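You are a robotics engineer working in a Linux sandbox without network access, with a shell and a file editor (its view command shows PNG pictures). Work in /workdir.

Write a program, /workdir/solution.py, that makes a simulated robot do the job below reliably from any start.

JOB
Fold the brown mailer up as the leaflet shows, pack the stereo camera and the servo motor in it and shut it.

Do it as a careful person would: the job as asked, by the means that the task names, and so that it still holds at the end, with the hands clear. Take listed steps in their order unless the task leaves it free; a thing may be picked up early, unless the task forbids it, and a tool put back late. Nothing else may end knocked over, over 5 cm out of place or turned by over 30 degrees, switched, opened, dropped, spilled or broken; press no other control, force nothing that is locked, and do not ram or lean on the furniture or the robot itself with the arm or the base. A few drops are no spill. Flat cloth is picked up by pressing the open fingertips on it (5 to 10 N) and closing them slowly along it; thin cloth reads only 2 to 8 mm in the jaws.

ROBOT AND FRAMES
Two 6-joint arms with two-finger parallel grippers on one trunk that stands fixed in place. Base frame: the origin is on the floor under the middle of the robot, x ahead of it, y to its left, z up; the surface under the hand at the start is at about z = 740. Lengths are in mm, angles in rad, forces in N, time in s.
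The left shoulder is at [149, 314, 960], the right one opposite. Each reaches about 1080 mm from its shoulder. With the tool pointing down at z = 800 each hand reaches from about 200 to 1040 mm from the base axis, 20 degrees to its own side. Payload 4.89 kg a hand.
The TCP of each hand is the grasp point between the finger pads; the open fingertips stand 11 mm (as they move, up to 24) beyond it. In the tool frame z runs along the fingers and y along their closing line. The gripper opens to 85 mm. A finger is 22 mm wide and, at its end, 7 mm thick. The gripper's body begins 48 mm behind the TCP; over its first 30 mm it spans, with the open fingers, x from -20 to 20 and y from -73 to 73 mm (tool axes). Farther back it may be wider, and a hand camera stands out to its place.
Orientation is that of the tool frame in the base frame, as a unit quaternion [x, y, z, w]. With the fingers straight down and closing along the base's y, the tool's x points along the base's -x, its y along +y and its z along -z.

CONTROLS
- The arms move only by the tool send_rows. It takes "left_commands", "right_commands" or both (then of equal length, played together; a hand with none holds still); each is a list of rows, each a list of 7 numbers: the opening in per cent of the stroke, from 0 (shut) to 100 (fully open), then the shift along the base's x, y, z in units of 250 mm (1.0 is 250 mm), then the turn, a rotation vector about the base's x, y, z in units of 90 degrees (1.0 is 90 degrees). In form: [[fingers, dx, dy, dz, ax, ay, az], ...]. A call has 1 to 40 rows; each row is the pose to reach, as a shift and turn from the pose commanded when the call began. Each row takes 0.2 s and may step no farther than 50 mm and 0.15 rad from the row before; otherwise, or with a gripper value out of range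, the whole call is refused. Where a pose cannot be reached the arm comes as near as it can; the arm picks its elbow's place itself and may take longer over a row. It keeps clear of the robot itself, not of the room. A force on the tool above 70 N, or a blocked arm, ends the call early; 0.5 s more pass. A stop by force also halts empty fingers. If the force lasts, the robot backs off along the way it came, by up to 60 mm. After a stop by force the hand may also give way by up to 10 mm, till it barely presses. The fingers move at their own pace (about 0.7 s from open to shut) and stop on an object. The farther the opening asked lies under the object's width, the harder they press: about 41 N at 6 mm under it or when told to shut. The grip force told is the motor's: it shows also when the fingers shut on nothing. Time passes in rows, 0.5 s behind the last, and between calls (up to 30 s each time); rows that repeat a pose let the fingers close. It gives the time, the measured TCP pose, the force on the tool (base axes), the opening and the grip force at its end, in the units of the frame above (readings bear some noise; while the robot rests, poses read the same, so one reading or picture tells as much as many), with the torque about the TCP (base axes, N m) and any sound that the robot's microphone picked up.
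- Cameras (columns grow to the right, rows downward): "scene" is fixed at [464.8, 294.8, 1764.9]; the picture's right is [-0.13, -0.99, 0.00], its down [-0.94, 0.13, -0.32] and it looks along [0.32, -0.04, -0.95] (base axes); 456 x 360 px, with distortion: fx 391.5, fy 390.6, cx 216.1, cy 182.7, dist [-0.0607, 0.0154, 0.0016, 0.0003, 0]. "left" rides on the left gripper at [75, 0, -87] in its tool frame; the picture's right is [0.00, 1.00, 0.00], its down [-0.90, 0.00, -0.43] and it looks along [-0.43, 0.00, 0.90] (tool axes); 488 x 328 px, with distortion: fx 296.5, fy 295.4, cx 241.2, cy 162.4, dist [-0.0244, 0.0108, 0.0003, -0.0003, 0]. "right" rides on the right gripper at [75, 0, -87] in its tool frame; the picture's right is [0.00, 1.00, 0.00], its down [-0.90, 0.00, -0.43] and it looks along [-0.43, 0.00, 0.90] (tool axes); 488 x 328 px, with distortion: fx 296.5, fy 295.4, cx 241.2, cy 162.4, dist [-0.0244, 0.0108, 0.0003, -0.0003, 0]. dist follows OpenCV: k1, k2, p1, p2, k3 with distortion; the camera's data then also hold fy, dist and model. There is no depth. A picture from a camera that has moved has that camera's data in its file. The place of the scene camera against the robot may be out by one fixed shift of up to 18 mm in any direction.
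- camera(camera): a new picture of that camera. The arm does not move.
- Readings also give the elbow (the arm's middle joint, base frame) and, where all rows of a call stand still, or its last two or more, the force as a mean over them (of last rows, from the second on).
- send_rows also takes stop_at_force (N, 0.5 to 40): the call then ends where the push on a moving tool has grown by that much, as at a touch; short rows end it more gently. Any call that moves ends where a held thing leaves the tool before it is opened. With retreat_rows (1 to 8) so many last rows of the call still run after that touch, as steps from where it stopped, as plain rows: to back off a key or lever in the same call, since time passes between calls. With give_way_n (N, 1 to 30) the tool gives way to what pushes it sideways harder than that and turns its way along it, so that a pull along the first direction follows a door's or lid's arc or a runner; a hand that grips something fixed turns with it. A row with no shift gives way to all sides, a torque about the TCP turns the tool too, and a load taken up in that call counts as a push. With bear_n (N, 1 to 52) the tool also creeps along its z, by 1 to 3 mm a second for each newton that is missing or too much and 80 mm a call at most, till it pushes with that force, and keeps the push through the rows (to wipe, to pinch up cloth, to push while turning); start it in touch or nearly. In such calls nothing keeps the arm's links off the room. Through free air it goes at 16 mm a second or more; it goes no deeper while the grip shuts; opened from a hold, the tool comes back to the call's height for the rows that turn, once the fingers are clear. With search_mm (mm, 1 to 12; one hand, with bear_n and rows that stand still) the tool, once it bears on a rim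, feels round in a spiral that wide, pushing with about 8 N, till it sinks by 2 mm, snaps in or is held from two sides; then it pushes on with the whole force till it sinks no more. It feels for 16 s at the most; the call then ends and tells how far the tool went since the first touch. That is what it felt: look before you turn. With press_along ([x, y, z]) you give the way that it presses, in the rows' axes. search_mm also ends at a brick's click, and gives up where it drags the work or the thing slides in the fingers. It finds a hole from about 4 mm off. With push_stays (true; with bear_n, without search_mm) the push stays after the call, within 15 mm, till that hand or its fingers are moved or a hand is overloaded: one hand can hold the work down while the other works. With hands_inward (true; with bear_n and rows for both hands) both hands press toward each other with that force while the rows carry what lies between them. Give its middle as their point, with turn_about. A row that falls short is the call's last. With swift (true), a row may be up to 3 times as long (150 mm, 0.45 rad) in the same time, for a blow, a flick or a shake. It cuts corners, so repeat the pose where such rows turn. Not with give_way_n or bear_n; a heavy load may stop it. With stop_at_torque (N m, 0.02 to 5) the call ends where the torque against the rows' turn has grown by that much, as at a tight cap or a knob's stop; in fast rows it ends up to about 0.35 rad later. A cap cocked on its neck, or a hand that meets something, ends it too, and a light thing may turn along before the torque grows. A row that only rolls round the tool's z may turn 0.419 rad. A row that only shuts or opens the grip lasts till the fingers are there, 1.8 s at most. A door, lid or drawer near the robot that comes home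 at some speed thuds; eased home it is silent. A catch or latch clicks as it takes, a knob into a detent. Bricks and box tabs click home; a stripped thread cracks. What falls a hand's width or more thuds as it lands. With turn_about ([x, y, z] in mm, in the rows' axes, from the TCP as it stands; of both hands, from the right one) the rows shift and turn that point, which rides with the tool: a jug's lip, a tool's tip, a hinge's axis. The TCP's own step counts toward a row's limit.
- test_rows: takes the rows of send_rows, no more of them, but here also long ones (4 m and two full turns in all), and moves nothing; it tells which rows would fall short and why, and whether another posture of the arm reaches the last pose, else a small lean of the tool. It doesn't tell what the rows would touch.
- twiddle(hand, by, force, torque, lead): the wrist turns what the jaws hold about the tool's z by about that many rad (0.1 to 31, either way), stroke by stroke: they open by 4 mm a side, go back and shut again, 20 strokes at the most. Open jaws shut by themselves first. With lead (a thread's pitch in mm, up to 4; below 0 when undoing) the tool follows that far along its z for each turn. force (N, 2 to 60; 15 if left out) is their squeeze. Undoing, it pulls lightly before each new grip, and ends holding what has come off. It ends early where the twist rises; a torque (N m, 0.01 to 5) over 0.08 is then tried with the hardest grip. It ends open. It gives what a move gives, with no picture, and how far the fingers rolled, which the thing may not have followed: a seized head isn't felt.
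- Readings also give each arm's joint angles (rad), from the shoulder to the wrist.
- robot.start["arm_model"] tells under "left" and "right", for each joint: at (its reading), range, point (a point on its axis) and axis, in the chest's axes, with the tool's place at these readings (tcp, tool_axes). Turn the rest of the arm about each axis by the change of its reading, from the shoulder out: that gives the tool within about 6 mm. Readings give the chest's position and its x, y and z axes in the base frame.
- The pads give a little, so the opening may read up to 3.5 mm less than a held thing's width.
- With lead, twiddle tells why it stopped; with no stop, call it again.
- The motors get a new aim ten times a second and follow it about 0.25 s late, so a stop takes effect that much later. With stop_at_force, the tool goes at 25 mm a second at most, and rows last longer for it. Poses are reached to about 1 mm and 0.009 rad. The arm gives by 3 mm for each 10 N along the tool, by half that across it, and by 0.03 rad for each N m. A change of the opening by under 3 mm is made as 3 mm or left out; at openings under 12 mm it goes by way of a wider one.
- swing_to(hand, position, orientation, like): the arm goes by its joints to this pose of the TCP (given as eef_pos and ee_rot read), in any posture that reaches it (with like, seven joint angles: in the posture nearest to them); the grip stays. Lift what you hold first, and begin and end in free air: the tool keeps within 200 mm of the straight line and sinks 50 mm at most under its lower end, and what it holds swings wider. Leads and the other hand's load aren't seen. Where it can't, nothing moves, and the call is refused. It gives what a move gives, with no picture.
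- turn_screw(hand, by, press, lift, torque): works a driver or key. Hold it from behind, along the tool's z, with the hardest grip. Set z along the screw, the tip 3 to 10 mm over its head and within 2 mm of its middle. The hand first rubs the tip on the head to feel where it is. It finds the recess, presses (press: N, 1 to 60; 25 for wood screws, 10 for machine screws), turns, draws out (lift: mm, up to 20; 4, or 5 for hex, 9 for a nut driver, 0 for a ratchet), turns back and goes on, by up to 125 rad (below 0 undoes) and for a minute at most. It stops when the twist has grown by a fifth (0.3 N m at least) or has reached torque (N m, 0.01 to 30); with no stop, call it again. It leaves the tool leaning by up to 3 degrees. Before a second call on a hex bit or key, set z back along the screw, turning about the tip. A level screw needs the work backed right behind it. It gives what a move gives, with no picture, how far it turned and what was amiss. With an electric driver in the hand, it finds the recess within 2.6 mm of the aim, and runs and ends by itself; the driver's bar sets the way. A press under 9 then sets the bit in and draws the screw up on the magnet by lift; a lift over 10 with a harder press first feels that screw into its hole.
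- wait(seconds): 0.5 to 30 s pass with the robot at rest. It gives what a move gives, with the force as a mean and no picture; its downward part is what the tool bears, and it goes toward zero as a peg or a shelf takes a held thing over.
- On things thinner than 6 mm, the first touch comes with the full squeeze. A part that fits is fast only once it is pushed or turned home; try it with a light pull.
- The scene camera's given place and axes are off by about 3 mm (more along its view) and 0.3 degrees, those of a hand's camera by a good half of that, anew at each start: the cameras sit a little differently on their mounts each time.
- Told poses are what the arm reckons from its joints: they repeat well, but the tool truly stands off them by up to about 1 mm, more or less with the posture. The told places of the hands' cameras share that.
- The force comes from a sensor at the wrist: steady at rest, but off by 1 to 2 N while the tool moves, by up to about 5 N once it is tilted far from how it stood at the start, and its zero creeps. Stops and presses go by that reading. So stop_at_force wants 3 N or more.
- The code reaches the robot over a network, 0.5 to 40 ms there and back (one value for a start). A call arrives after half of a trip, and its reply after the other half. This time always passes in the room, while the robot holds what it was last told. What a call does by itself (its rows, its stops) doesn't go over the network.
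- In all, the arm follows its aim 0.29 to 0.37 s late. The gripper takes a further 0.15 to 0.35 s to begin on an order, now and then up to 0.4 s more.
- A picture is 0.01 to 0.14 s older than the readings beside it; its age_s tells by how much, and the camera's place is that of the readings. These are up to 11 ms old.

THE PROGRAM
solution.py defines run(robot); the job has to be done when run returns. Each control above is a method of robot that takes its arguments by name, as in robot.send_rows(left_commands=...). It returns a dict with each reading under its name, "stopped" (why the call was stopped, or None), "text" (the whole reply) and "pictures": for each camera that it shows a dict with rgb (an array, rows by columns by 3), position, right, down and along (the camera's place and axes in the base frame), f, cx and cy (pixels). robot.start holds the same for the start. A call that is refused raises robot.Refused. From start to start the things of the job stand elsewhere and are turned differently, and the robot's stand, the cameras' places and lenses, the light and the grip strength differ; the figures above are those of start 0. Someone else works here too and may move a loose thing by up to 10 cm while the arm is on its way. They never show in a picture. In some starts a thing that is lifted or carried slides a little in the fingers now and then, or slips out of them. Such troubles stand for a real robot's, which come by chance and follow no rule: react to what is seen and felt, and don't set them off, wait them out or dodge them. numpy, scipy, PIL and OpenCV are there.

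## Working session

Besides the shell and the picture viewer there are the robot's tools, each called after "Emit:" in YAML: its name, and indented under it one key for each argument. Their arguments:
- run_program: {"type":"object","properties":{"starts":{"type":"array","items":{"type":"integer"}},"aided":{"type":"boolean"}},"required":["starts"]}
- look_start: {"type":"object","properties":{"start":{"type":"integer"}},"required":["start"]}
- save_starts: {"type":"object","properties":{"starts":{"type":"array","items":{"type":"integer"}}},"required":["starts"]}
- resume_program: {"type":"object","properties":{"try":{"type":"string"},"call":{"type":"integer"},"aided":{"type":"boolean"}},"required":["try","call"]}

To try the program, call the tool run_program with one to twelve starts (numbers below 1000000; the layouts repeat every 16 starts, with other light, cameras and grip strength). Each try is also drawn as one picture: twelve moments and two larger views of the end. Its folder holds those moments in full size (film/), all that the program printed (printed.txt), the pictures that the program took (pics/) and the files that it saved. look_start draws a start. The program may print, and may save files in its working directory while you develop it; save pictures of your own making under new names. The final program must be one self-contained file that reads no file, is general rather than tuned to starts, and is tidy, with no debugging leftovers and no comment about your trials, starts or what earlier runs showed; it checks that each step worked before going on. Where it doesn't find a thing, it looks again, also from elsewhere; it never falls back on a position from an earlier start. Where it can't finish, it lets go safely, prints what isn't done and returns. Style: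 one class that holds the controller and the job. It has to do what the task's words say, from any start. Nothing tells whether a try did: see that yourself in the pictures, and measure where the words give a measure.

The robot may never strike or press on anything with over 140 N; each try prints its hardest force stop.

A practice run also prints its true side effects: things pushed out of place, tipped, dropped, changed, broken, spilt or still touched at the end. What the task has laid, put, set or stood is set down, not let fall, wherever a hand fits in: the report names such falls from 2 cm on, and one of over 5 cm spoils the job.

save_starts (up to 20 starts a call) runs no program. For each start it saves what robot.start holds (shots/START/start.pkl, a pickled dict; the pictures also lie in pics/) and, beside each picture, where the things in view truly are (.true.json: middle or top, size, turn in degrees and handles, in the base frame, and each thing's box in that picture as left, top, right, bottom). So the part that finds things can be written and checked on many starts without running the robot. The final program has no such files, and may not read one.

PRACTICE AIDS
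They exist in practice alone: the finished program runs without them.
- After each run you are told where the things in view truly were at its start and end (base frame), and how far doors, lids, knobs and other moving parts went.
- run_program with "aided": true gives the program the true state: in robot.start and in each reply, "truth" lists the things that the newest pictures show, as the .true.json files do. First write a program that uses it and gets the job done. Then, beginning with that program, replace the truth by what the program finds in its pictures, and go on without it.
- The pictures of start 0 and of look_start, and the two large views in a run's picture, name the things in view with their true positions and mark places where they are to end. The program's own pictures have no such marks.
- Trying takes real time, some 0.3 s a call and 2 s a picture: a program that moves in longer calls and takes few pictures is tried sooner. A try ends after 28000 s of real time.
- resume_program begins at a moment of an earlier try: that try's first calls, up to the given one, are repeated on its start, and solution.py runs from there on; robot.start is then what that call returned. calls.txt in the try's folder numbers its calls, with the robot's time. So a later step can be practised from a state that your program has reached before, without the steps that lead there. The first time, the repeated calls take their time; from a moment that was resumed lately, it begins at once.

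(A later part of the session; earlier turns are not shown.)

Emit:
run_program:
  starts: [17,19,30,18,21,23,26,28]
  aided: true

```text
start 17: the program ran to its end; ended at 835 s after 335 calls; force stops 0; side effects: none; picture: runs/064_start17/film.png
truly, at the start (base frame, mm): brown mailer middle [800.0, 327.0, 741.0], turned -157.0 degrees; stereo camera middle [956.0, 529.0, 750.0], turned -107.0 degrees; brown mailer inside top [801.0, 323.0, 743.0], turned -157.0 degrees; servo motor middle [601.0, 146.0, 749.0], turned -146.0 degrees; brown mailer right inner wall middle [631.0, 256.0, 741.0], turned to 0.0 degrees (shut 90.0, open 0.0); brown mailer right lid wing middle [772.0, 136.0, 741.0], turned to 0.0 degrees (shut 90.0, open 0.0); brown mailer right back ear middle [731.0, 209.0, 741.0], turned to 0.0 degrees (shut 90.0, open 0.0); brown mailer right wall top middle [660.0, 269.0, 741.0], turned to 0.0 degrees (shut 90.0, open 0.0); brown mailer right front ear middle [668.0, 361.0, 741.0], turned to -0.0 degrees (shut 90.0, open 0.0); brown mailer right outer wall middle [691.0, 281.0, 741.0], turned to -0.0 degrees (shut 90.0, open 0.0); brown mailer lid middle [863.0, 174.0, 741.0], turned to -0.0 degrees (shut 90.0, open 0.0); brown mailer front wall middle [768.0, 404.0, 741.0], turned to 0.0 degrees (shut 90.0, open 0.0); brown mailer tuck flap middle [893.0, 102.0, 741.0], turned to -0.0 degrees (shut 90.0, open 0.0); brown mailer back wall middle [832.0, 249.0, 741.0], turned to -0.0 degrees (shut 90.0, open 0.0)
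truly, at the end (base frame, mm): brown mailer lid middle [552.0, -20.0, 798.0], turned to 91.3 degrees (shut 90.0, open 0.0); brown mailer left wall top middle [548.0, 65.0, 800.0], turned to 90.6 degrees (shut 90.0, open 0.0); brown mailer back wall middle [605.0, -18.0, 771.0], turned to 91.1 degrees (shut 90.0, open 0.0); brown mailer right wall top middle [555.0, -105.0, 801.0], turned to 89.9 degrees (shut 90.0, open 0.0); brown mailer left lid wing middle [550.0, 55.0, 777.0], turned to 95.2 degrees (shut 90.0, open 0.0); brown mailer left inner wall middle [549.0, 61.0, 771.0], turned to 88.7 degrees (shut 90.0, open 0.0); brown mailer right lid wing middle [556.0, -95.0, 777.0], turned to 94.6 degrees (shut 90.0, open 0.0); brown mailer tuck flap middle [500.0, -22.0, 770.0], turned to 88.2 degrees (shut 90.0, open 0.0); brown mailer left outer wall middle [548.0, 69.0, 771.0], turned to 89.5 degrees (shut 90.0, open 0.0); brown mailer front wall middle [497.0, -22.0, 771.0], turned to 89.2 degrees (shut 90.0, open 0.0); brown mailer right inner wall middle [555.0, -101.0, 772.0], turned to 89.4 degrees (shut 90.0, open 0.0); brown mailer right outer wall middle [555.0, -108.0, 771.0], turned to 89.5 degrees (shut 90.0, open 0.0)
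truly, parts that move: brown mailer right inner wall turns from 90 (shut) to 0 (open) degrees: 0 at the start, 0 to 139 on the way, 89.4 at the end; brown mailer right lid wing turns from 90 (shut) to 0 (open) degrees: 0 at the start, -3.9 to 168.2 on the way, 94.6 at the end; brown mailer right back ear turns from 90 (shut) to 0 (open) degrees: 0 at the start, 0 to 138.4 on the way, 89.5 at the end; brown mailer right wall top turns from 90 (shut) to 0 (open) degrees: 0 at the start, -2.5 to 91.5 on the way, 89.9 at the end; brown mailer right front ear turns from 90 (shut) to 0 (open) degrees: -0 at the start, -0 to 136.2 on the way, 89.5 at the end; brown mailer right outer wall turns from 90 (shut) to 0 (open) degrees: -0 at the start, -0.2 to 90.5 on the way, 89.5 at the end; brown mailer lid turns from 90 (shut) to 0 (open) degrees: -0 at the start, -15.4 to 91.4 on the way, 91.3 at the end; brown mailer front wall turns from 90 (shut) to 0 (open) degrees: 0 at the start, 0 to 123.2 on the way, 89.2 at the end

start 19: the program ran to its end; ended at 818 s after 323 calls; force stops 0; side effects: none; picture: runs/064_start19/film.png
truly, at the start (base frame, mm): brown mailer middle [830.0, 400.0, 741.0], turned 104.0 degrees; stereo camera middle [1046.0, 585.0, 750.0], turned -145.0 degrees; brown mailer inside top [826.0, 399.0, 743.0], turned 104.0 degrees; servo motor middle [476.0, 133.0, 749.0], turned -83.0 degrees; brown mailer right lid wing middle [644.0, 455.0, 741.0], turned to 0.0 degrees (shut 90.0, open 0.0); brown mailer left lid wing middle [693.0, 264.0, 741.0], turned to 0.0 degrees (shut 90.0, open 0.0); brown mailer tuck flap middle [594.0, 340.0, 741.0], turned to -0.0 degrees (shut 90.0, open 0.0); stapler arm middle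 [741.0, -234.0, 781.0], turned to -0.0 degrees (shut 0.0, open 9.0); stapler middle [742.0, -233.0, 756.0], turned -155.0 degrees; brown mailer right back ear middle [723.0, 485.0, 741.0], turned to 0.0 degrees (shut 90.0, open 0.0); brown mailer lid middle [669.0, 359.0, 741.0], turned to -0.0 degrees (shut 90.0, open 0.0); brown mailer left back ear middle [777.0, 275.0, 741.0], turned to 0.0 degrees (shut 90.0, open 0.0)
truly, at the end (base frame, mm): brown mailer lid middle [464.0, 99.0, 799.0], turned to 90.9 degrees (shut 90.0, open 0.0); brown mailer left wall top middle [460.0, 184.0, 800.0], turned to 91.3 degrees (shut 90.0, open 0.0); brown mailer back wall middle [517.0, 101.0, 771.0], turned to 91.0 degrees (shut 90.0, open 0.0); brown mailer right wall top middle [467.0, 14.0, 801.0], turned to 89.7 degrees (shut 90.0, open 0.0); brown mailer left lid wing middle [461.0, 174.0, 777.0], turned to 95.4 degrees (shut 90.0, open 0.0); brown mailer left inner wall middle [460.0, 181.0, 771.0], turned to 88.0 degrees (shut 90.0, open 0.0); brown mailer right lid wing middle [467.0, 24.0, 777.0], turned to 94.6 degrees (shut 90.0, open 0.0); brown mailer left outer wall middle [460.0, 188.0, 771.0], turned to 89.5 degrees (shut 90.0, open 0.0); brown mailer tuck flap middle [412.0, 97.0, 771.0], turned to 88.6 degrees (shut 90.0, open 0.0); brown mailer front wall middle [409.0, 97.0, 771.0], turned to 89.4 degrees (shut 90.0, open 0.0); brown mailer right inner wall middle [467.0, 18.0, 772.0], turned to 89.6 degrees (shut 90.0, open 0.0); brown mailer right outer wall middle [467.0, 11.0, 771.0], turned to 89.5 degrees (shut 90.0, open 0.0); stapler arm middle [741.0, -234.0, 781.0], turned to -0.0 degrees (shut 0.0, open 9.0)
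truly, parts that move: brown mailer right lid wing turns from 90 (shut) to 0 (open) degrees: 0 at the start, -3.7 to 168.2 on the way, 94.6 at the end; brown mailer left lid wing turns from 90 (shut) to 0 (open) degrees: 0 at the start, -1.3 to 169.7 on the way, 95.4 at the end; brown mailer tuck flap turns from 90 (shut) to 0 (open) degrees: -0 at the start, -0 to 121.1 on the way, 88.6 at the end; stapler arm turns from 0 (shut) to 9 (open) degrees: -0 at the start, -0 to -0 on the way, -0 at the end; brown mailer right back ear turns from 90 (shut) to 0 (open) degrees: 0 at the start, 0 to 134.8 on the way, 89.5 at the end; brown mailer lid turns from 90 (shut) to 0 (open) degrees: -0 at the start, -15.8 to 91 on the way, 90.9 at the end; brown mailer left back ear turns from 90 (shut) to 0 (open) degrees: 0 at the start, -1.3 to 135.9 on the way, 89.5 at the end; brown mailer right outer wall turns from 90 (shut) to 0 (open) degrees: -0 at the start, -0.1 to 90.5 on the way, 89.5 at the end

start 30: the program ran to its end; ended at 843 s after 340 calls; force stops 0; side effects: none; picture: runs/064_start30/film.png
truly, at the start (base frame, mm): brown mailer middle [763.0, 44.0, 741.0], turned 92.0 degrees; stereo camera middle [1039.0, 103.0, 750.0], turned 1.0 degrees; brown mailer inside top [759.0, 44.0, 743.0], turned 92.0 degrees; servo motor middle [456.0, 145.0, 749.0], turned -113.0 degrees; brown mailer left lid wing middle [600.0, -59.0, 741.0], turned to 0.0 degrees (shut 90.0, open 0.0); mailer leaflet middle [775.0, -271.0, 873.0], turned -180.0 degrees; brown mailer left back ear middle [684.0, -67.0, 741.0], turned to 0.0 degrees (shut 90.0, open 0.0); brown mailer tuck flap middle [519.0, 38.0, 741.0], turned to -0.0 degrees (shut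 90.0, open 0.0); brown mailer right inner wall middle [758.0, 227.0, 741.0], turned to 0.0 degrees (shut 90.0, open 0.0); brown mailer lid middle [598.0, 40.0, 741.0], turned to -0.0 degrees (shut 90.0, open 0.0); brown mailer right wall top middle [759.0, 195.0, 741.0], turned to 0.0 degrees (shut 90.0, open 0.0); brown mailer left inner wall middle [768.0, -139.0, 741.0], turned to 0.0 degrees (shut 90.0, open 0.0); brown mailer right back ear middle [678.0, 150.0, 741.0], turned to 0.0 degrees (shut 90.0, open 0.0); brown mailer left wall top middle [767.0, -107.0, 741.0], turned to 0.0 degrees (shut 90.0, open 0.0); brown mailer right lid wing middle [594.0, 138.0, 741.0], turned to 0.0 degrees (shut 90.0, open 0.0); brown mailer right outer wall middle [760.0, 162.0, 741.0], turned to -0.0 degrees (shut 90.0, open 0.0)
truly, at the end (base frame, mm): brown mailer lid middle [432.0, 1.0, 798.0], turned to 91.3 degrees (shut 90.0, open 0.0); brown mailer left wall top middle [427.0, 86.0, 800.0], turned to 91.6 degrees (shut 90.0, open 0.0); brown mailer back wall middle [485.0, 4.0, 771.0], turned to 91.2 degrees (shut 90.0, open 0.0); brown mailer right wall top middle [436.0, -84.0, 800.0], turned to 90.9 degrees (shut 90.0, open 0.0); brown mailer left lid wing middle [428.0, 76.0, 777.0], turned to 95.7 degrees (shut 90.0, open 0.0); brown mailer right lid wing middle [437.0, -74.0, 777.0], turned to 95.4 degrees (shut 90.0, open 0.0); brown mailer left inner wall middle [427.0, 82.0, 771.0], turned to 87.7 degrees (shut 90.0, open 0.0); brown mailer tuck flap middle [380.0, -2.0, 770.0], turned to 88.3 degrees (shut 90.0, open 0.0); brown mailer left outer wall middle [427.0, 89.0, 771.0], turned to 89.5 degrees (shut 90.0, open 0.0); brown mailer front wall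 middle [377.0, -2.0, 771.0], turned to 89.2 degrees (shut 90.0, open 0.0); brown mailer right inner wall middle [436.0, -80.0, 771.0], turned to 88.4 degrees (shut 90.0, open 0.0); brown mailer right outer wall middle [437.0, -87.0, 771.0], turned to 89.5 degrees (shut 90.0, open 0.0); stapler arm middle [309.0, -340.0, 781.0], turned to -0.0 degrees (shut 0.0, open 9.0); stapler middle [310.0, -340.0, 756.0], turned 160.0 degrees; mailer leaflet middle [775.0, -271.0, 873.0], turned -180.0 degrees
truly, parts that move: brown mailer left lid wing turns from 90 (shut) to 0 (open) degrees: 0 at the start, -1.5 to 170.1 on the way, 95.7 at the end; brown mailer left back ear turns from 90 (shut) to 0 (open) degrees: 0 at the start, -1.8 to 134.6 on the way, 89.5 at the end; brown mailer tuck flap turns from 90 (shut) to 0 (open) degrees: -0 at the start, -0 to 136.2 on the way, 88.3 at the end; brown mailer right inner wall turns from 90 (shut) to 0 (open) degrees: 0 at the start, 0 to 140.8 on the way, 88.4 at the end; brown mailer lid turns from 90 (shut) to 0 (open) degrees: -0 at the start, -16.5 to 91.3 on the way, 91.3 at the end; brown mailer right wall top turns from 90 (shut) to 0 (open) degrees: 0 at the start, -2.4 to 92.8 on the way, 90.9 at the end; brown mailer left inner wall turns from 90 (shut) to 0 (open) degrees: 0 at the start, 0 to 140.2 on the way, 87.7 at the end; brown mailer right back ear turns from 90 (shut) to 0 (open) degrees: 0 at the start, 0 to 135.1 on the way, 89.5 at the end

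start 18: the program ran to its end; ended at 833 s after 338 calls; force stops 0; side effects: none; picture: runs/064_start18/film.png
truly, at the start (base frame, mm): brown mailer middle [777.0, 317.0, 741.0], turned -136.0 degrees; stereo camera middle [956.0, 545.0, 750.0], turned 59.0 degrees; brown mailer inside top [779.0, 314.0, 743.0], turned -136.0 degrees; servo motor middle [584.0, 56.0, 749.0], turned 21.0 degrees; brown mailer right inner wall middle [645.0, 190.0, 741.0], turned to 0.0 degrees (shut 90.0, open 0.0); brown mailer right wall top middle [668.0, 212.0, 741.0], turned to 0.0 degrees (shut 90.0, open 0.0); brown mailer right outer wall middle [692.0, 235.0, 741.0], turned to -0.0 degrees (shut 90.0, open 0.0); brown mailer right back ear middle [756.0, 183.0, 741.0], turned to 0.0 degrees (shut 90.0, open 0.0); brown mailer right front ear middle [641.0, 301.0, 741.0], turned to -0.0 degrees (shut 90.0, open 0.0); brown mailer right lid wing middle [821.0, 130.0, 741.0], turned to 0.0 degrees (shut 90.0, open 0.0); brown mailer front wall middle [719.0, 377.0, 741.0], turned to -0.0 degrees (shut 90.0, open 0.0)
truly, at the end (base frame, mm): brown mailer lid middle [550.0, -26.0, 798.0], turned to 91.4 degrees (shut 90.0, open 0.0); brown mailer left wall top middle [548.0, 59.0, 800.0], turned to 90.6 degrees (shut 90.0, open 0.0); brown mailer back wall middle [603.0, -25.0, 771.0], turned to 91.1 degrees (shut 90.0, open 0.0); brown mailer right wall top middle [551.0, -111.0, 800.0], turned to 90.7 degrees (shut 90.0, open 0.0); brown mailer left lid wing middle [549.0, 50.0, 777.0], turned to 93.7 degrees (shut 90.0, open 0.0); brown mailer left inner wall middle [548.0, 55.0, 771.0], turned to 88.7 degrees (shut 90.0, open 0.0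); brown mailer right lid wing middle [552.0, -101.0, 777.0], turned to 95.8 degrees (shut 90.0, open 0.0); brown mailer tuck flap middle [498.0, -27.0, 770.0], turned to 88.1 degrees (shut 90.0, open 0.0); brown mailer left outer wall middle [548.0, 63.0, 771.0], turned to 89.5 degrees (shut 90.0, open 0.0); brown mailer front wall middle [495.0, -27.0, 771.0], turned to 89.3 degrees (shut 90.0, open 0.0); brown mailer right inner wall middle [551.0, -107.0, 771.0], turned to 88.6 degrees (shut 90.0, open 0.0); brown mailer right outer wall middle [552.0, -114.0, 771.0], turned to 89.5 degrees (shut 90.0, open 0.0); stapler arm middle [812.0, -375.0, 781.0], turned to -0.0 degrees (shut 0.0, open 9.0)
truly, parts that move: brown mailer right inner wall turns from 90 (shut) to 0 (open) degrees: 0 at the start, 0 to 138.8 on the way, 88.6 at the end; brown mailer right wall top turns from 90 (shut) to 0 (open) degrees: 0 at the start, -2.1 to 92.4 on the way, 90.7 at the end; brown mailer right outer wall turns from 90 (shut) to 0 (open) degrees: -0 at the start, -0.2 to 90.5 on the way, 89.5 at the end; brown mailer right back ear turns from 90 (shut) to 0 (open) degrees: 0 at the start, 0 to 138.1 on the way, 89.5 at the end; brown mailer right front ear turns from 90 (shut) to 0 (open) degrees: -0 at the start, -0 to 136 on the way, 89.5 at the end; brown mailer right lid wing turns from 90 (shut) to 0 (open) degrees: 0 at the start, -3.4 to 168.1 on the way, 95.8 at the end; brown mailer front wall turns from 90 (shut) to 0 (open) degrees: -0 at the start, -0 to 123.3 on the way, 89.3 at the end; brown mailer left outer wall turns from 90 (shut) to 0 (open) degrees: -0 at the start, -0.1 to 90.5 on the way, 89.5 at the end

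start 21: the program ran to its end; ended at 477 s after 197 calls; force stops 0; side effects: parts mailer right side is still touched; parts mailer right inner is still touched; parts mailer left front ear is still touched; parts mailer left back ear is still touched; picture: runs/064_start21/film.png
truly, at the start (base frame, mm): brown mailer middle [798.0, 286.0, 741.0], turned -86.0 degrees; stereo camera middle [1058.0, 537.0, 750.0], turned -126.0 degrees; brown mailer inside top [802.0, 286.0, 743.0], turned -86.0 degrees; servo motor middle [604.0, 68.0, 749.0], turned -168.0 degrees; brown mailer right front ear middle [724.0, 172.0, 741.0], turned to -0.0 degrees (shut 90.0, open 0.0); brown mailer left front ear middle [708.0, 388.0, 741.0], turned to -0.0 degrees (shut 90.0, open 0.0); brown mailer right inner wall middle [811.0, 103.0, 741.0], turned to 0.0 degrees (shut 90.0, open 0.0); brown mailer right wall top middle [809.0, 135.0, 741.0], turned to 0.0 degrees (shut 90.0, open 0.0); brown mailer left inner wall middle [785.0, 469.0, 741.0], turned to 0.0 degrees (shut 90.0, open 0.0); brown mailer right outer wall middle [807.0, 168.0, 741.0], turned to -0.0 degrees (shut 90.0, open 0.0)
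truly, at the end (base frame, mm): brown mailer middle [555.0, -39.0, 741.0], turned -90.0 degrees; stereo camera middle [1058.0, 537.0, 750.0], turned -126.0 degrees; brown mailer inside top [559.0, -39.0, 743.0], turned -90.0 degrees; servo motor middle [369.0, -48.0, 749.0], turned 90.0 degrees; brown mailer right inner wall middle [555.0, -109.0, 781.0], turned to 114.1 degrees (shut 90.0, open 0.0); brown mailer right outer wall middle [555.0, -128.0, 771.0], turned to 89.5 degrees (shut 90.0, open 0.0); brown mailer right wall top middle [555.0, -126.0, 803.0], turned to 35.3 degrees (shut 90.0, open 0.0); brown mailer right back ear middle [587.0, -124.0, 771.0], turned to 89.4 degrees (shut 90.0, open 0.0); brown mailer left front ear middle [511.0, 54.0, 776.0], turned to 70.9 degrees (shut 90.0, open 0.0); brown mailer right front ear middle [510.0, -124.0, 777.0], turned to 89.3 degrees (shut 90.0, open 0.0); brown mailer left back ear middle [589.0, 51.0, 771.0], turned to 76.8 degrees (shut 90.0, open 0.0); brown mailer left outer wall middle [556.0, 75.0, 756.0], turned to 29.6 degrees (shut 90.0, open 0.0); brown mailer left wall top middle [556.0, 104.0, 772.0], turned to -0.9 degrees (shut 90.0, open 0.0); brown mailer left inner wall middle [557.0, 122.0, 798.0], turned to 29.3 degrees (shut 90.0, open 0.0); brown mailer left lid wing middle [619.0, 59.0, 853.0], turned to -1.4 degrees (shut 90.0, open 0.0); brown mailer back wall middle [611.0, -39.0, 771.0], turned to 86.1 degrees (shut 90.0, open 0.0)
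truly, parts that move: brown mailer right front ear turns from 90 (shut) to 0 (open) degrees: -0 at the start, -0 to 135 on the way, 89.3 at the end; brown mailer left front ear turns from 90 (shut) to 0 (open) degrees: -0 at the start, -0 to 137.3 on the way, 70.9 at the end; brown mailer right inner wall turns from 90 (shut) to 0 (open) degrees: 0 at the start, 0 to 120.1 on the way, 114.1 at the end; brown mailer right wall top turns from 90 (shut) to 0 (open) degrees: 0 at the start, -1.8 to 35.3 on the way, 35.3 at the end; brown mailer left inner wall turns from 90 (shut) to 0 (open) degrees: 0 at the start, 0 to 66.4 on the way, 29.3 at the end; brown mailer right outer wall turns from 90 (shut) to 0 (open) degrees: -0 at the start, -0.1 to 89.8 on the way, 89.5 at the end; brown mailer left outer wall turns from 90 (shut) to 0 (open) degrees: -0 at the start, -0.3 to 89 on the way, 29.6 at the end; brown mailer left back ear turns from 90 (shut) to 0 (open) degrees: 0 at the start, -1.4 to 136.3 on the way, 76.8 at the end

start 23: the program ran to its end; ended at 783 s after 321 calls; force stops 0; side effects: none; picture: runs/064_start23/film.png
truly, at the start (base frame, mm): brown mailer middle [811.0, 359.0, 741.0], turned -130.0 degrees; stereo camera middle [986.0, 608.0, 750.0], turned 17.0 degrees; brown mailer inside top [814.0, 357.0, 743.0], turned -130.0 degrees; servo motor middle [560.0, 129.0, 749.0], turned -46.0 degrees; brown mailer right front ear middle [678.0, 329.0, 741.0], turned to -0.0 degrees (shut 90.0, open 0.0); brown mailer right inner wall middle [693.0, 219.0, 741.0], turned to 0.0 degrees (shut 90.0, open 0.0); brown mailer front wall middle [747.0, 413.0, 741.0], turned to 0.0 degrees (shut 90.0, open 0.0);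 brown mailer right wall top middle [714.0, 244.0, 741.0], turned to 0.0 degrees (shut 90.0, open 0.0); brown mailer right outer wall middle [735.0, 269.0, 741.0], turned to -0.0 degrees (shut 90.0, open 0.0); brown mailer left front ear middle [818.0, 495.0, 741.0], turned to -0.0 degrees (shut 90.0, open 0.0); brown mailer right back ear middle [804.0, 223.0, 741.0], turned to 0.0 degrees (shut 90.0, open 0.0); brown mailer right lid wing middle [875.0, 177.0, 741.0], turned to 0.0 degrees (shut 90.0, open 0.0)
truly, at the end (base frame, mm): brown mailer lid middle [511.0, 10.0, 798.0], turned to 91.5 degrees (shut 90.0, open 0.0); brown mailer left wall top middle [508.0, 95.0, 800.0], turned to 90.6 degrees (shut 90.0, open 0.0); brown mailer back wall middle [564.0, 11.0, 771.0], turned to 91.1 degrees (shut 90.0, open 0.0); brown mailer right wall top middle [514.0, -76.0, 801.0], turned to 89.9 degrees (shut 90.0, open 0.0); brown mailer left lid wing middle [510.0, 85.0, 777.0], turned to 93.9 degrees (shut 90.0, open 0.0); brown mailer left inner wall middle [509.0, 91.0, 771.0], turned to 88.7 degrees (shut 90.0, open 0.0); brown mailer right lid wing middle [514.0, -65.0, 777.0], turned to 95.3 degrees (shut 90.0, open 0.0); brown mailer tuck flap middle [460.0, 8.0, 770.0], turned to 88.1 degrees (shut 90.0, open 0.0); brown mailer left outer wall middle [508.0, 98.0, 771.0], turned to 89.5 degrees (shut 90.0, open 0.0); brown mailer front wall middle [457.0, 8.0, 771.0], turned to 89.3 degrees (shut 90.0, open 0.0); brown mailer right inner wall middle [513.0, -72.0, 772.0], turned to 89.4 degrees (shut 90.0, open 0.0); brown mailer right outer wall middle [514.0, -79.0, 771.0], turned to 89.5 degrees (shut 90.0, open 0.0); stapler arm middle [777.0, -340.0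, 781.0], turned to -0.0 degrees (shut 0.0, open 9.0)
truly, parts that move: brown mailer right front ear turns from 90 (shut) to 0 (open) degrees: -0 at the start, -0 to 137 on the way, 89.5 at the end; brown mailer right inner wall turns from 90 (shut) to 0 (open) degrees: 0 at the start, 0 to 140.9 on the way, 89.4 at the end; brown mailer front wall turns from 90 (shut) to 0 (open) degrees: 0 at the start, 0 to 123.5 on the way, 89.3 at the end; brown mailer right wall top turns from 90 (shut) to 0 (open) degrees: 0 at the start, -2.1 to 91.6 on the way, 89.9 at the end; brown mailer right outer wall turns from 90 (shut) to 0 (open) degrees: -0 at the start, -0.3 to 90.5 on the way, 89.5 at the end; brown mailer left front ear turns from 90 (shut) to 0 (open) degrees: -0 at the start, -0 to 137.5 on the way, 89.5 at the end; brown mailer right back ear turns from 90 (shut) to 0 (open) degrees: 0 at the start, 0 to 135.9 on the way, 89.5 at the end; brown mailer right lid wing turns from 90 (shut) to 0 (open) degrees: 0 at the start, -3.6 to 169.8 on the way, 95.3 at the end

start 26: the program ran to its end; ended at 819 s after 351 calls; force stops 0; side effects: none; picture: runs/064_start26/film.png
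truly, at the start (base frame, mm): brown mailer middle [761.0, 337.0, 741.0], turned -125.0 degrees; stereo camera middle [1016.0, 416.0, 750.0], turned 104.0 degrees; brown mailer inside top [764.0, 335.0, 743.0], turned -125.0 degrees; servo motor middle [583.0, 77.0, 749.0], turned 27.0 degrees; brown mailer right inner wall middle [655.0, 188.0, 741.0], turned to 0.0 degrees (shut 90.0, open 0.0); brown mailer right wall top middle [673.0, 214.0, 741.0], turned to 0.0 degrees (shut 90.0, open 0.0); brown mailer right back ear middle [765.0, 201.0, 741.0], turned to 0.0 degrees (shut 90.0, open 0.0); brown mailer right outer wall middle [692.0, 241.0, 741.0], turned to -0.0 degrees (shut 90.0, open 0.0); stapler arm middle [777.0, -340.0, 781.0], turned to -0.0 degrees (shut 0.0, open 9.0); brown mailer right lid wing middle [839.0, 161.0, 741.0], turned to 0.0 degrees (shut 90.0, open 0.0); stapler middle [778.0, -339.0, 756.0], turned -155.0 degrees; brown mailer front wall middle [693.0, 385.0, 741.0], turned to 0.0 degrees (shut 90.0, open 0.0); brown mailer right front ear middle [631.0, 296.0, 741.0], turned to -0.0 degrees (shut 90.0, open 0.0); brown mailer left front ear middle [757.0, 473.0, 741.0], turned to -0.0 degrees (shut 90.0, open 0.0)
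truly, at the end (base frame, mm): brown mailer lid middle [517.0, 11.0, 799.0], turned to 90.6 degrees (shut 90.0, open 0.0); brown mailer left wall top middle [515.0, 96.0, 800.0], turned to 91.0 degrees (shut 90.0, open 0.0); brown mailer back wall middle [570.0, 12.0, 771.0], turned to 91.1 degrees (shut 90.0, open 0.0); brown mailer right wall top middle [518.0, -75.0, 800.0], turned to 91.4 degrees (shut 90.0, open 0.0); brown mailer left lid wing middle [515.0, 86.0, 777.0], turned to 94.5 degrees (shut 90.0, open 0.0); brown mailer left inner wall middle [515.0, 92.0, 771.0], turned to 88.3 degrees (shut 90.0, open 0.0); brown mailer right lid wing middle [518.0, -64.0, 777.0], turned to 96.3 degrees (shut 90.0, open 0.0); brown mailer tuck flap middle [465.0, 10.0, 771.0], turned to 88.9 degrees (shut 90.0, open 0.0); brown mailer left outer wall middle [515.0, 99.0, 771.0], turned to 89.5 degrees (shut 90.0, open 0.0); brown mailer front wall middle [462.0, 10.0, 771.0], turned to 89.2 degrees (shut 90.0, open 0.0); brown mailer right inner wall middle [518.0, -71.0, 771.0], turned to 87.9 degrees (shut 90.0, open 0.0); brown mailer right outer wall middle [518.0, -78.0, 771.0], turned to 89.5 degrees (shut 90.0, open 0.0); stapler arm middle [777.0, -340.0, 781.0], turned to -0.0 degrees (shut 0.0, open 9.0)
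truly, parts that move: brown mailer right inner wall turns from 90 (shut) to 0 (open) degrees: 0 at the start, 0 to 138.9 on the way, 87.9 at the end; brown mailer right wall top turns from 90 (shut) to 0 (open) degrees: 0 at the start, -1.9 to 93.1 on the way, 91.4 at the end; brown mailer right back ear turns from 90 (shut) to 0 (open) degrees: 0 at the start, 0 to 138.2 on the way, 89.5 at the end; brown mailer right outer wall turns from 90 (shut) to 0 (open) degrees: -0 at the start, -0.1 to 90.5 on the way, 89.5 at the end; stapler arm turns from 0 (shut) to 9 (open) degrees: -0 at the start, -0 to -0 on the way, -0 at the end; brown mailer right lid wing turns from 90 (shut) to 0 (open) degrees: 0 at the start, -4 to 171.8 on the way, 96.3 at the end; brown mailer front wall turns from 90 (shut) to 0 (open) degrees: 0 at the start, 0 to 124.2 on the way, 89.2 at the end; brown mailer right front ear turns from 90 (shut) to 0 (open) degrees: -0 at the start, -0 to 137.4 on the way, 89.5 at the end

start 28: the program ran to its end; ended at 762 s after 315 calls; force stops 0; side effects: none; picture: runs/064_start28/film.png
truly, at the start (base frame, mm): brown mailer middle [808.0, 154.0, 741.0], turned 179.0 degrees; stereo camera middle [1025.0, 19.0, 750.0], turned -49.0 degrees; brown mailer inside top [808.0, 150.0, 743.0], turned 179.0 degrees; servo motor middle [463.0, 187.0, 749.0], turned -179.0 degrees; brown mailer right inner wall middle [625.0, 158.0, 741.0], turned to 0.0 degrees (shut 90.0, open 0.0); brown mailer right front ear middle [701.0, 238.0, 741.0], turned to -0.0 degrees (shut 90.0, open 0.0); brown mailer right wall top middle [657.0, 157.0, 741.0], turned to 0.0 degrees (shut 90.0, open 0.0); brown mailer right outer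 wall middle [690.0, 156.0, 741.0], turned to -0.0 degrees (shut 90.0, open 0.0); mailer leaflet middle [760.0, -263.0, 873.0], turned -178.0 degrees; brown mailer right lid wing middle [706.0, -10.0, 741.0], turned to 0.0 degrees (shut 90.0, open 0.0); brown mailer right back ear middle [698.0, 74.0, 741.0], turned to 0.0 degrees (shut 90.0, open 0.0); brown mailer front wall middle [810.0, 237.0, 741.0], turned to 0.0 degrees (shut 90.0, open 0.0); brown mailer tuck flap middle [803.0, -89.0, 741.0], turned to -0.0 degrees (shut 90.0, open 0.0); brown mailer lid middle [805.0, -11.0, 741.0], turned to -0.0 degrees (shut 90.0, open 0.0); brown mailer back wall middle [806.0, 71.0, 741.0], turned to -0.0 degrees (shut 90.0, open 0.0)
truly, at the end (base frame, mm): brown mailer lid middle [428.0, 4.0, 798.0], turned to 91.3 degrees (shut 90.0, open 0.0); brown mailer left wall top middle [425.0, 89.0, 800.0], turned to 91.6 degrees (shut 90.0, open 0.0); brown mailer back wall middle [481.0, 5.0, 771.0], turned to 91.0 degrees (shut 90.0, open 0.0); brown mailer right wall top middle [430.0, -82.0, 800.0], turned to 91.1 degrees (shut 90.0, open 0.0); brown mailer left lid wing middle [426.0, 79.0, 777.0], turned to 93.9 degrees (shut 90.0, open 0.0); brown mailer left inner wall middle [425.0, 85.0, 771.0], turned to 87.7 degrees (shut 90.0, open 0.0); brown mailer right lid wing middle [431.0, -72.0, 777.0], turned to 94.6 degrees (shut 90.0, open 0.0); brown mailer tuck flap middle [376.0, 2.0, 770.0], turned to 88.3 degrees (shut 90.0, open 0.0); brown mailer left outer wall middle [425.0, 92.0, 771.0], turned to 89.5 degrees (shut 90.0, open 0.0); brown mailer front wall middle [373.0, 2.0, 771.0], turned to 89.4 degrees (shut 90.0, open 0.0); brown mailer right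 inner wall middle [430.0, -78.0, 771.0], turned to 88.2 degrees (shut 90.0, open 0.0); brown mailer right outer wall middle [431.0, -85.0, 771.0], turned to 89.5 degrees (shut 90.0, open 0.0); stapler arm middle [309.0, -340.0, 781.0], turned to -0.0 degrees (shut 0.0, open 9.0); stapler middle [310.0, -340.0, 756.0], turned 160.0 degrees; mailer leaflet middle [760.0, -263.0, 873.0], turned -178.0 degrees
truly, parts that move: brown mailer right inner wall turns from 90 (shut) to 0 (open) degrees: 0 at the start, 0 to 140.8 on the way, 88.2 at the end; brown mailer right front ear turns from 90 (shut) to 0 (open) degrees: -0 at the start, -0 to 136.4 on the way, 89.5 at the end; brown mailer right wall top turns from 90 (shut) to 0 (open) degrees: 0 at the start, -2.1 to 92.9 on the way, 91.1 at the end; brown mailer right outer wall turns from 90 (shut) to 0 (open) degrees: -0 at the start, -0.3 to 90.5 on the way, 89.5 at the end; brown mailer right lid wing turns from 90 (shut) to 0 (open) degrees: 0 at the start, -3.8 to 169.1 on the way, 94.6 at the end; brown mailer right back ear turns from 90 (shut) to 0 (open) degrees: 0 at the start, 0 to 135.4 on the way, 89.5 at the end; brown mailer front wall turns from 90 (shut) to 0 (open) degrees: 0 at the start, 0 to 123.4 on the way, 89.4 at the end; brown mailer tuck flap turns from 90 (shut) to 0 (open) degrees: -0 at the start, -0.2 to 117.3 on the way, 88.3 at the end
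```

```bash
cd /workdir && python3 dev/sum.py 064 170 | cut -c1-190
```

```text
064_start17 == end call 335 t 834
   clear_wor [15] row 10 (left): LEFT
   bring_bla handle 66 right inner -1.0 -1.0 31 spot [550. -25.]
   bring_bla handle 32 left inner -1.0 -1.0 31 spot [550. -25.]
   pack_came wait 233
064_start18 == end call 338 t 833
   clear_wor [15] row 32 (left): LEFT
   bring_bla handle 64 right inner -1.0 -1.0 31 spot [550. -30.]
   bring_bla handle 33 left inner -1.0 -1.0 31 spot [550. -30.]
   fold_back fit99 steady r 0.94/146 moved [-1.5 -5.2 -0.7] err [-0.4 -0.5 -0.7] |
   lock_left wait 219
   shut wait 336
064_start19 == end call 323 t 818
   bring_bla handle 149 right inner 1.0 1.0 31 spot [465. 100.]
   fold_end_ fit59 started l 0.87/87 moved [-0.8 1.6 -0.2] err [ 0.4 -3.3 -0.4] |
   fold_back [75] left SHORT: row 2 (row 2: the arm would meet the robot's body; short by 8.0 mm and 0.0 rad)
   fold_back wait 78
   fold_righ [119] left SHORT: row 15 (row 15: the arm would meet the robot's body; short by 8.0 mm and 0.087 rad)
   fold_righ [129] row 18 (right): LEFT
   raise_sid [163] left SHORT: row 2 (row 2: the arm would meet the robot's body; short by 13.0 mm and 0.0 rad)
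   raise_sid wait 166
   raise_sid fit175 started l 0.63/81 moved [1.9 0.5 0.1] err [2.9 1.6 0.7] |
   lock_righ fit185 steady l 0.69/121 moved [-0.1 -0.6 0.4] err [4.9 1. 0.1] |
   lock_left wait 204
   lock_left [211] row 9 (left): LEFT
064_start21 == lock_right call 179 t 434
   survey fit8 survey l 0.89/342 moved [-7.8 4.8 -0.1] err [ 0.6 2.6 -0. ] | [-0.6 0.1 -0.2 0. -0.1 -0. ]
   bring_bla handle 61 left inner -1.0 -1.0 31 spot [550. -30.]
   fold_back fit70 steady r 0.92/146 moved [-0.5 -5.8 -0.7] err [0.7 0.7 0.1] |
   lock_righ fit190 roll_side r 0.39/74 moved [-0.8 -1. 2.4] err [ 1.7 -0.4 -0.2] f90/67 b87/92 l-1/-8 |f67 lfe75
   lock_righFAILED RuntimeError("the tabs of the right side wall aren't in their slots") call 195 lock_right:1326/seat_tabs:1036
   lock_righ T fail b86 lbe76 lfe70 li29 lo29 rbe89 rfe89 ri114 ro89 rt35 | d [8.4 6.4] 1 z741 tilt0 L[ 1. -3. 4.] g12.9/0 R[-8. 1. 14.] g33.3/18
064_start23 == end call 321 t 783
   bring_bla handle 65 right inner -1.0 -1.0 31 spot [515. 5.]
   lock_left wait 204
064_start26 == end call 351 t 819
   bring_bla handle 62 right inner -1.0 -1.0 31 spot [515. 5.]
   bring_bla [35] row 16 (left): LEFT
   fold_end_ fit68 started l 0.90/87 moved [-1. 2.1 -0.2] err [-0.8 -4. -0.5] |
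   fold_back wait 81
   pack_came item226 stere l [-2.1 3. -0.3] [1016.0, 416.0, 750.0]
   pack_came [230] row 2 (left): LEFT
   pack_came item235 stere l [-1.3 3.6 -0.2] [990.0, 405.0, 750.0]
   pack_came [253] row 6 (left): LEFT
   shut [341] row 17 (left): LEFT
064_start28 == end call 315 t 762
   bring_bla handle 68 right inner -1.0 -1.0 31 spot [430. 0.]
064_start30 == end call 340 t 843
   bring_bla handle 162 right inner 1.0 1.0 31 spot [435. 0.]
   lock_righ fit204 steady l 0.76/131 moved [0.7 0.1 0.4] err [ 2.7 0.2 -0.2] |
   pack_came wait 236
```

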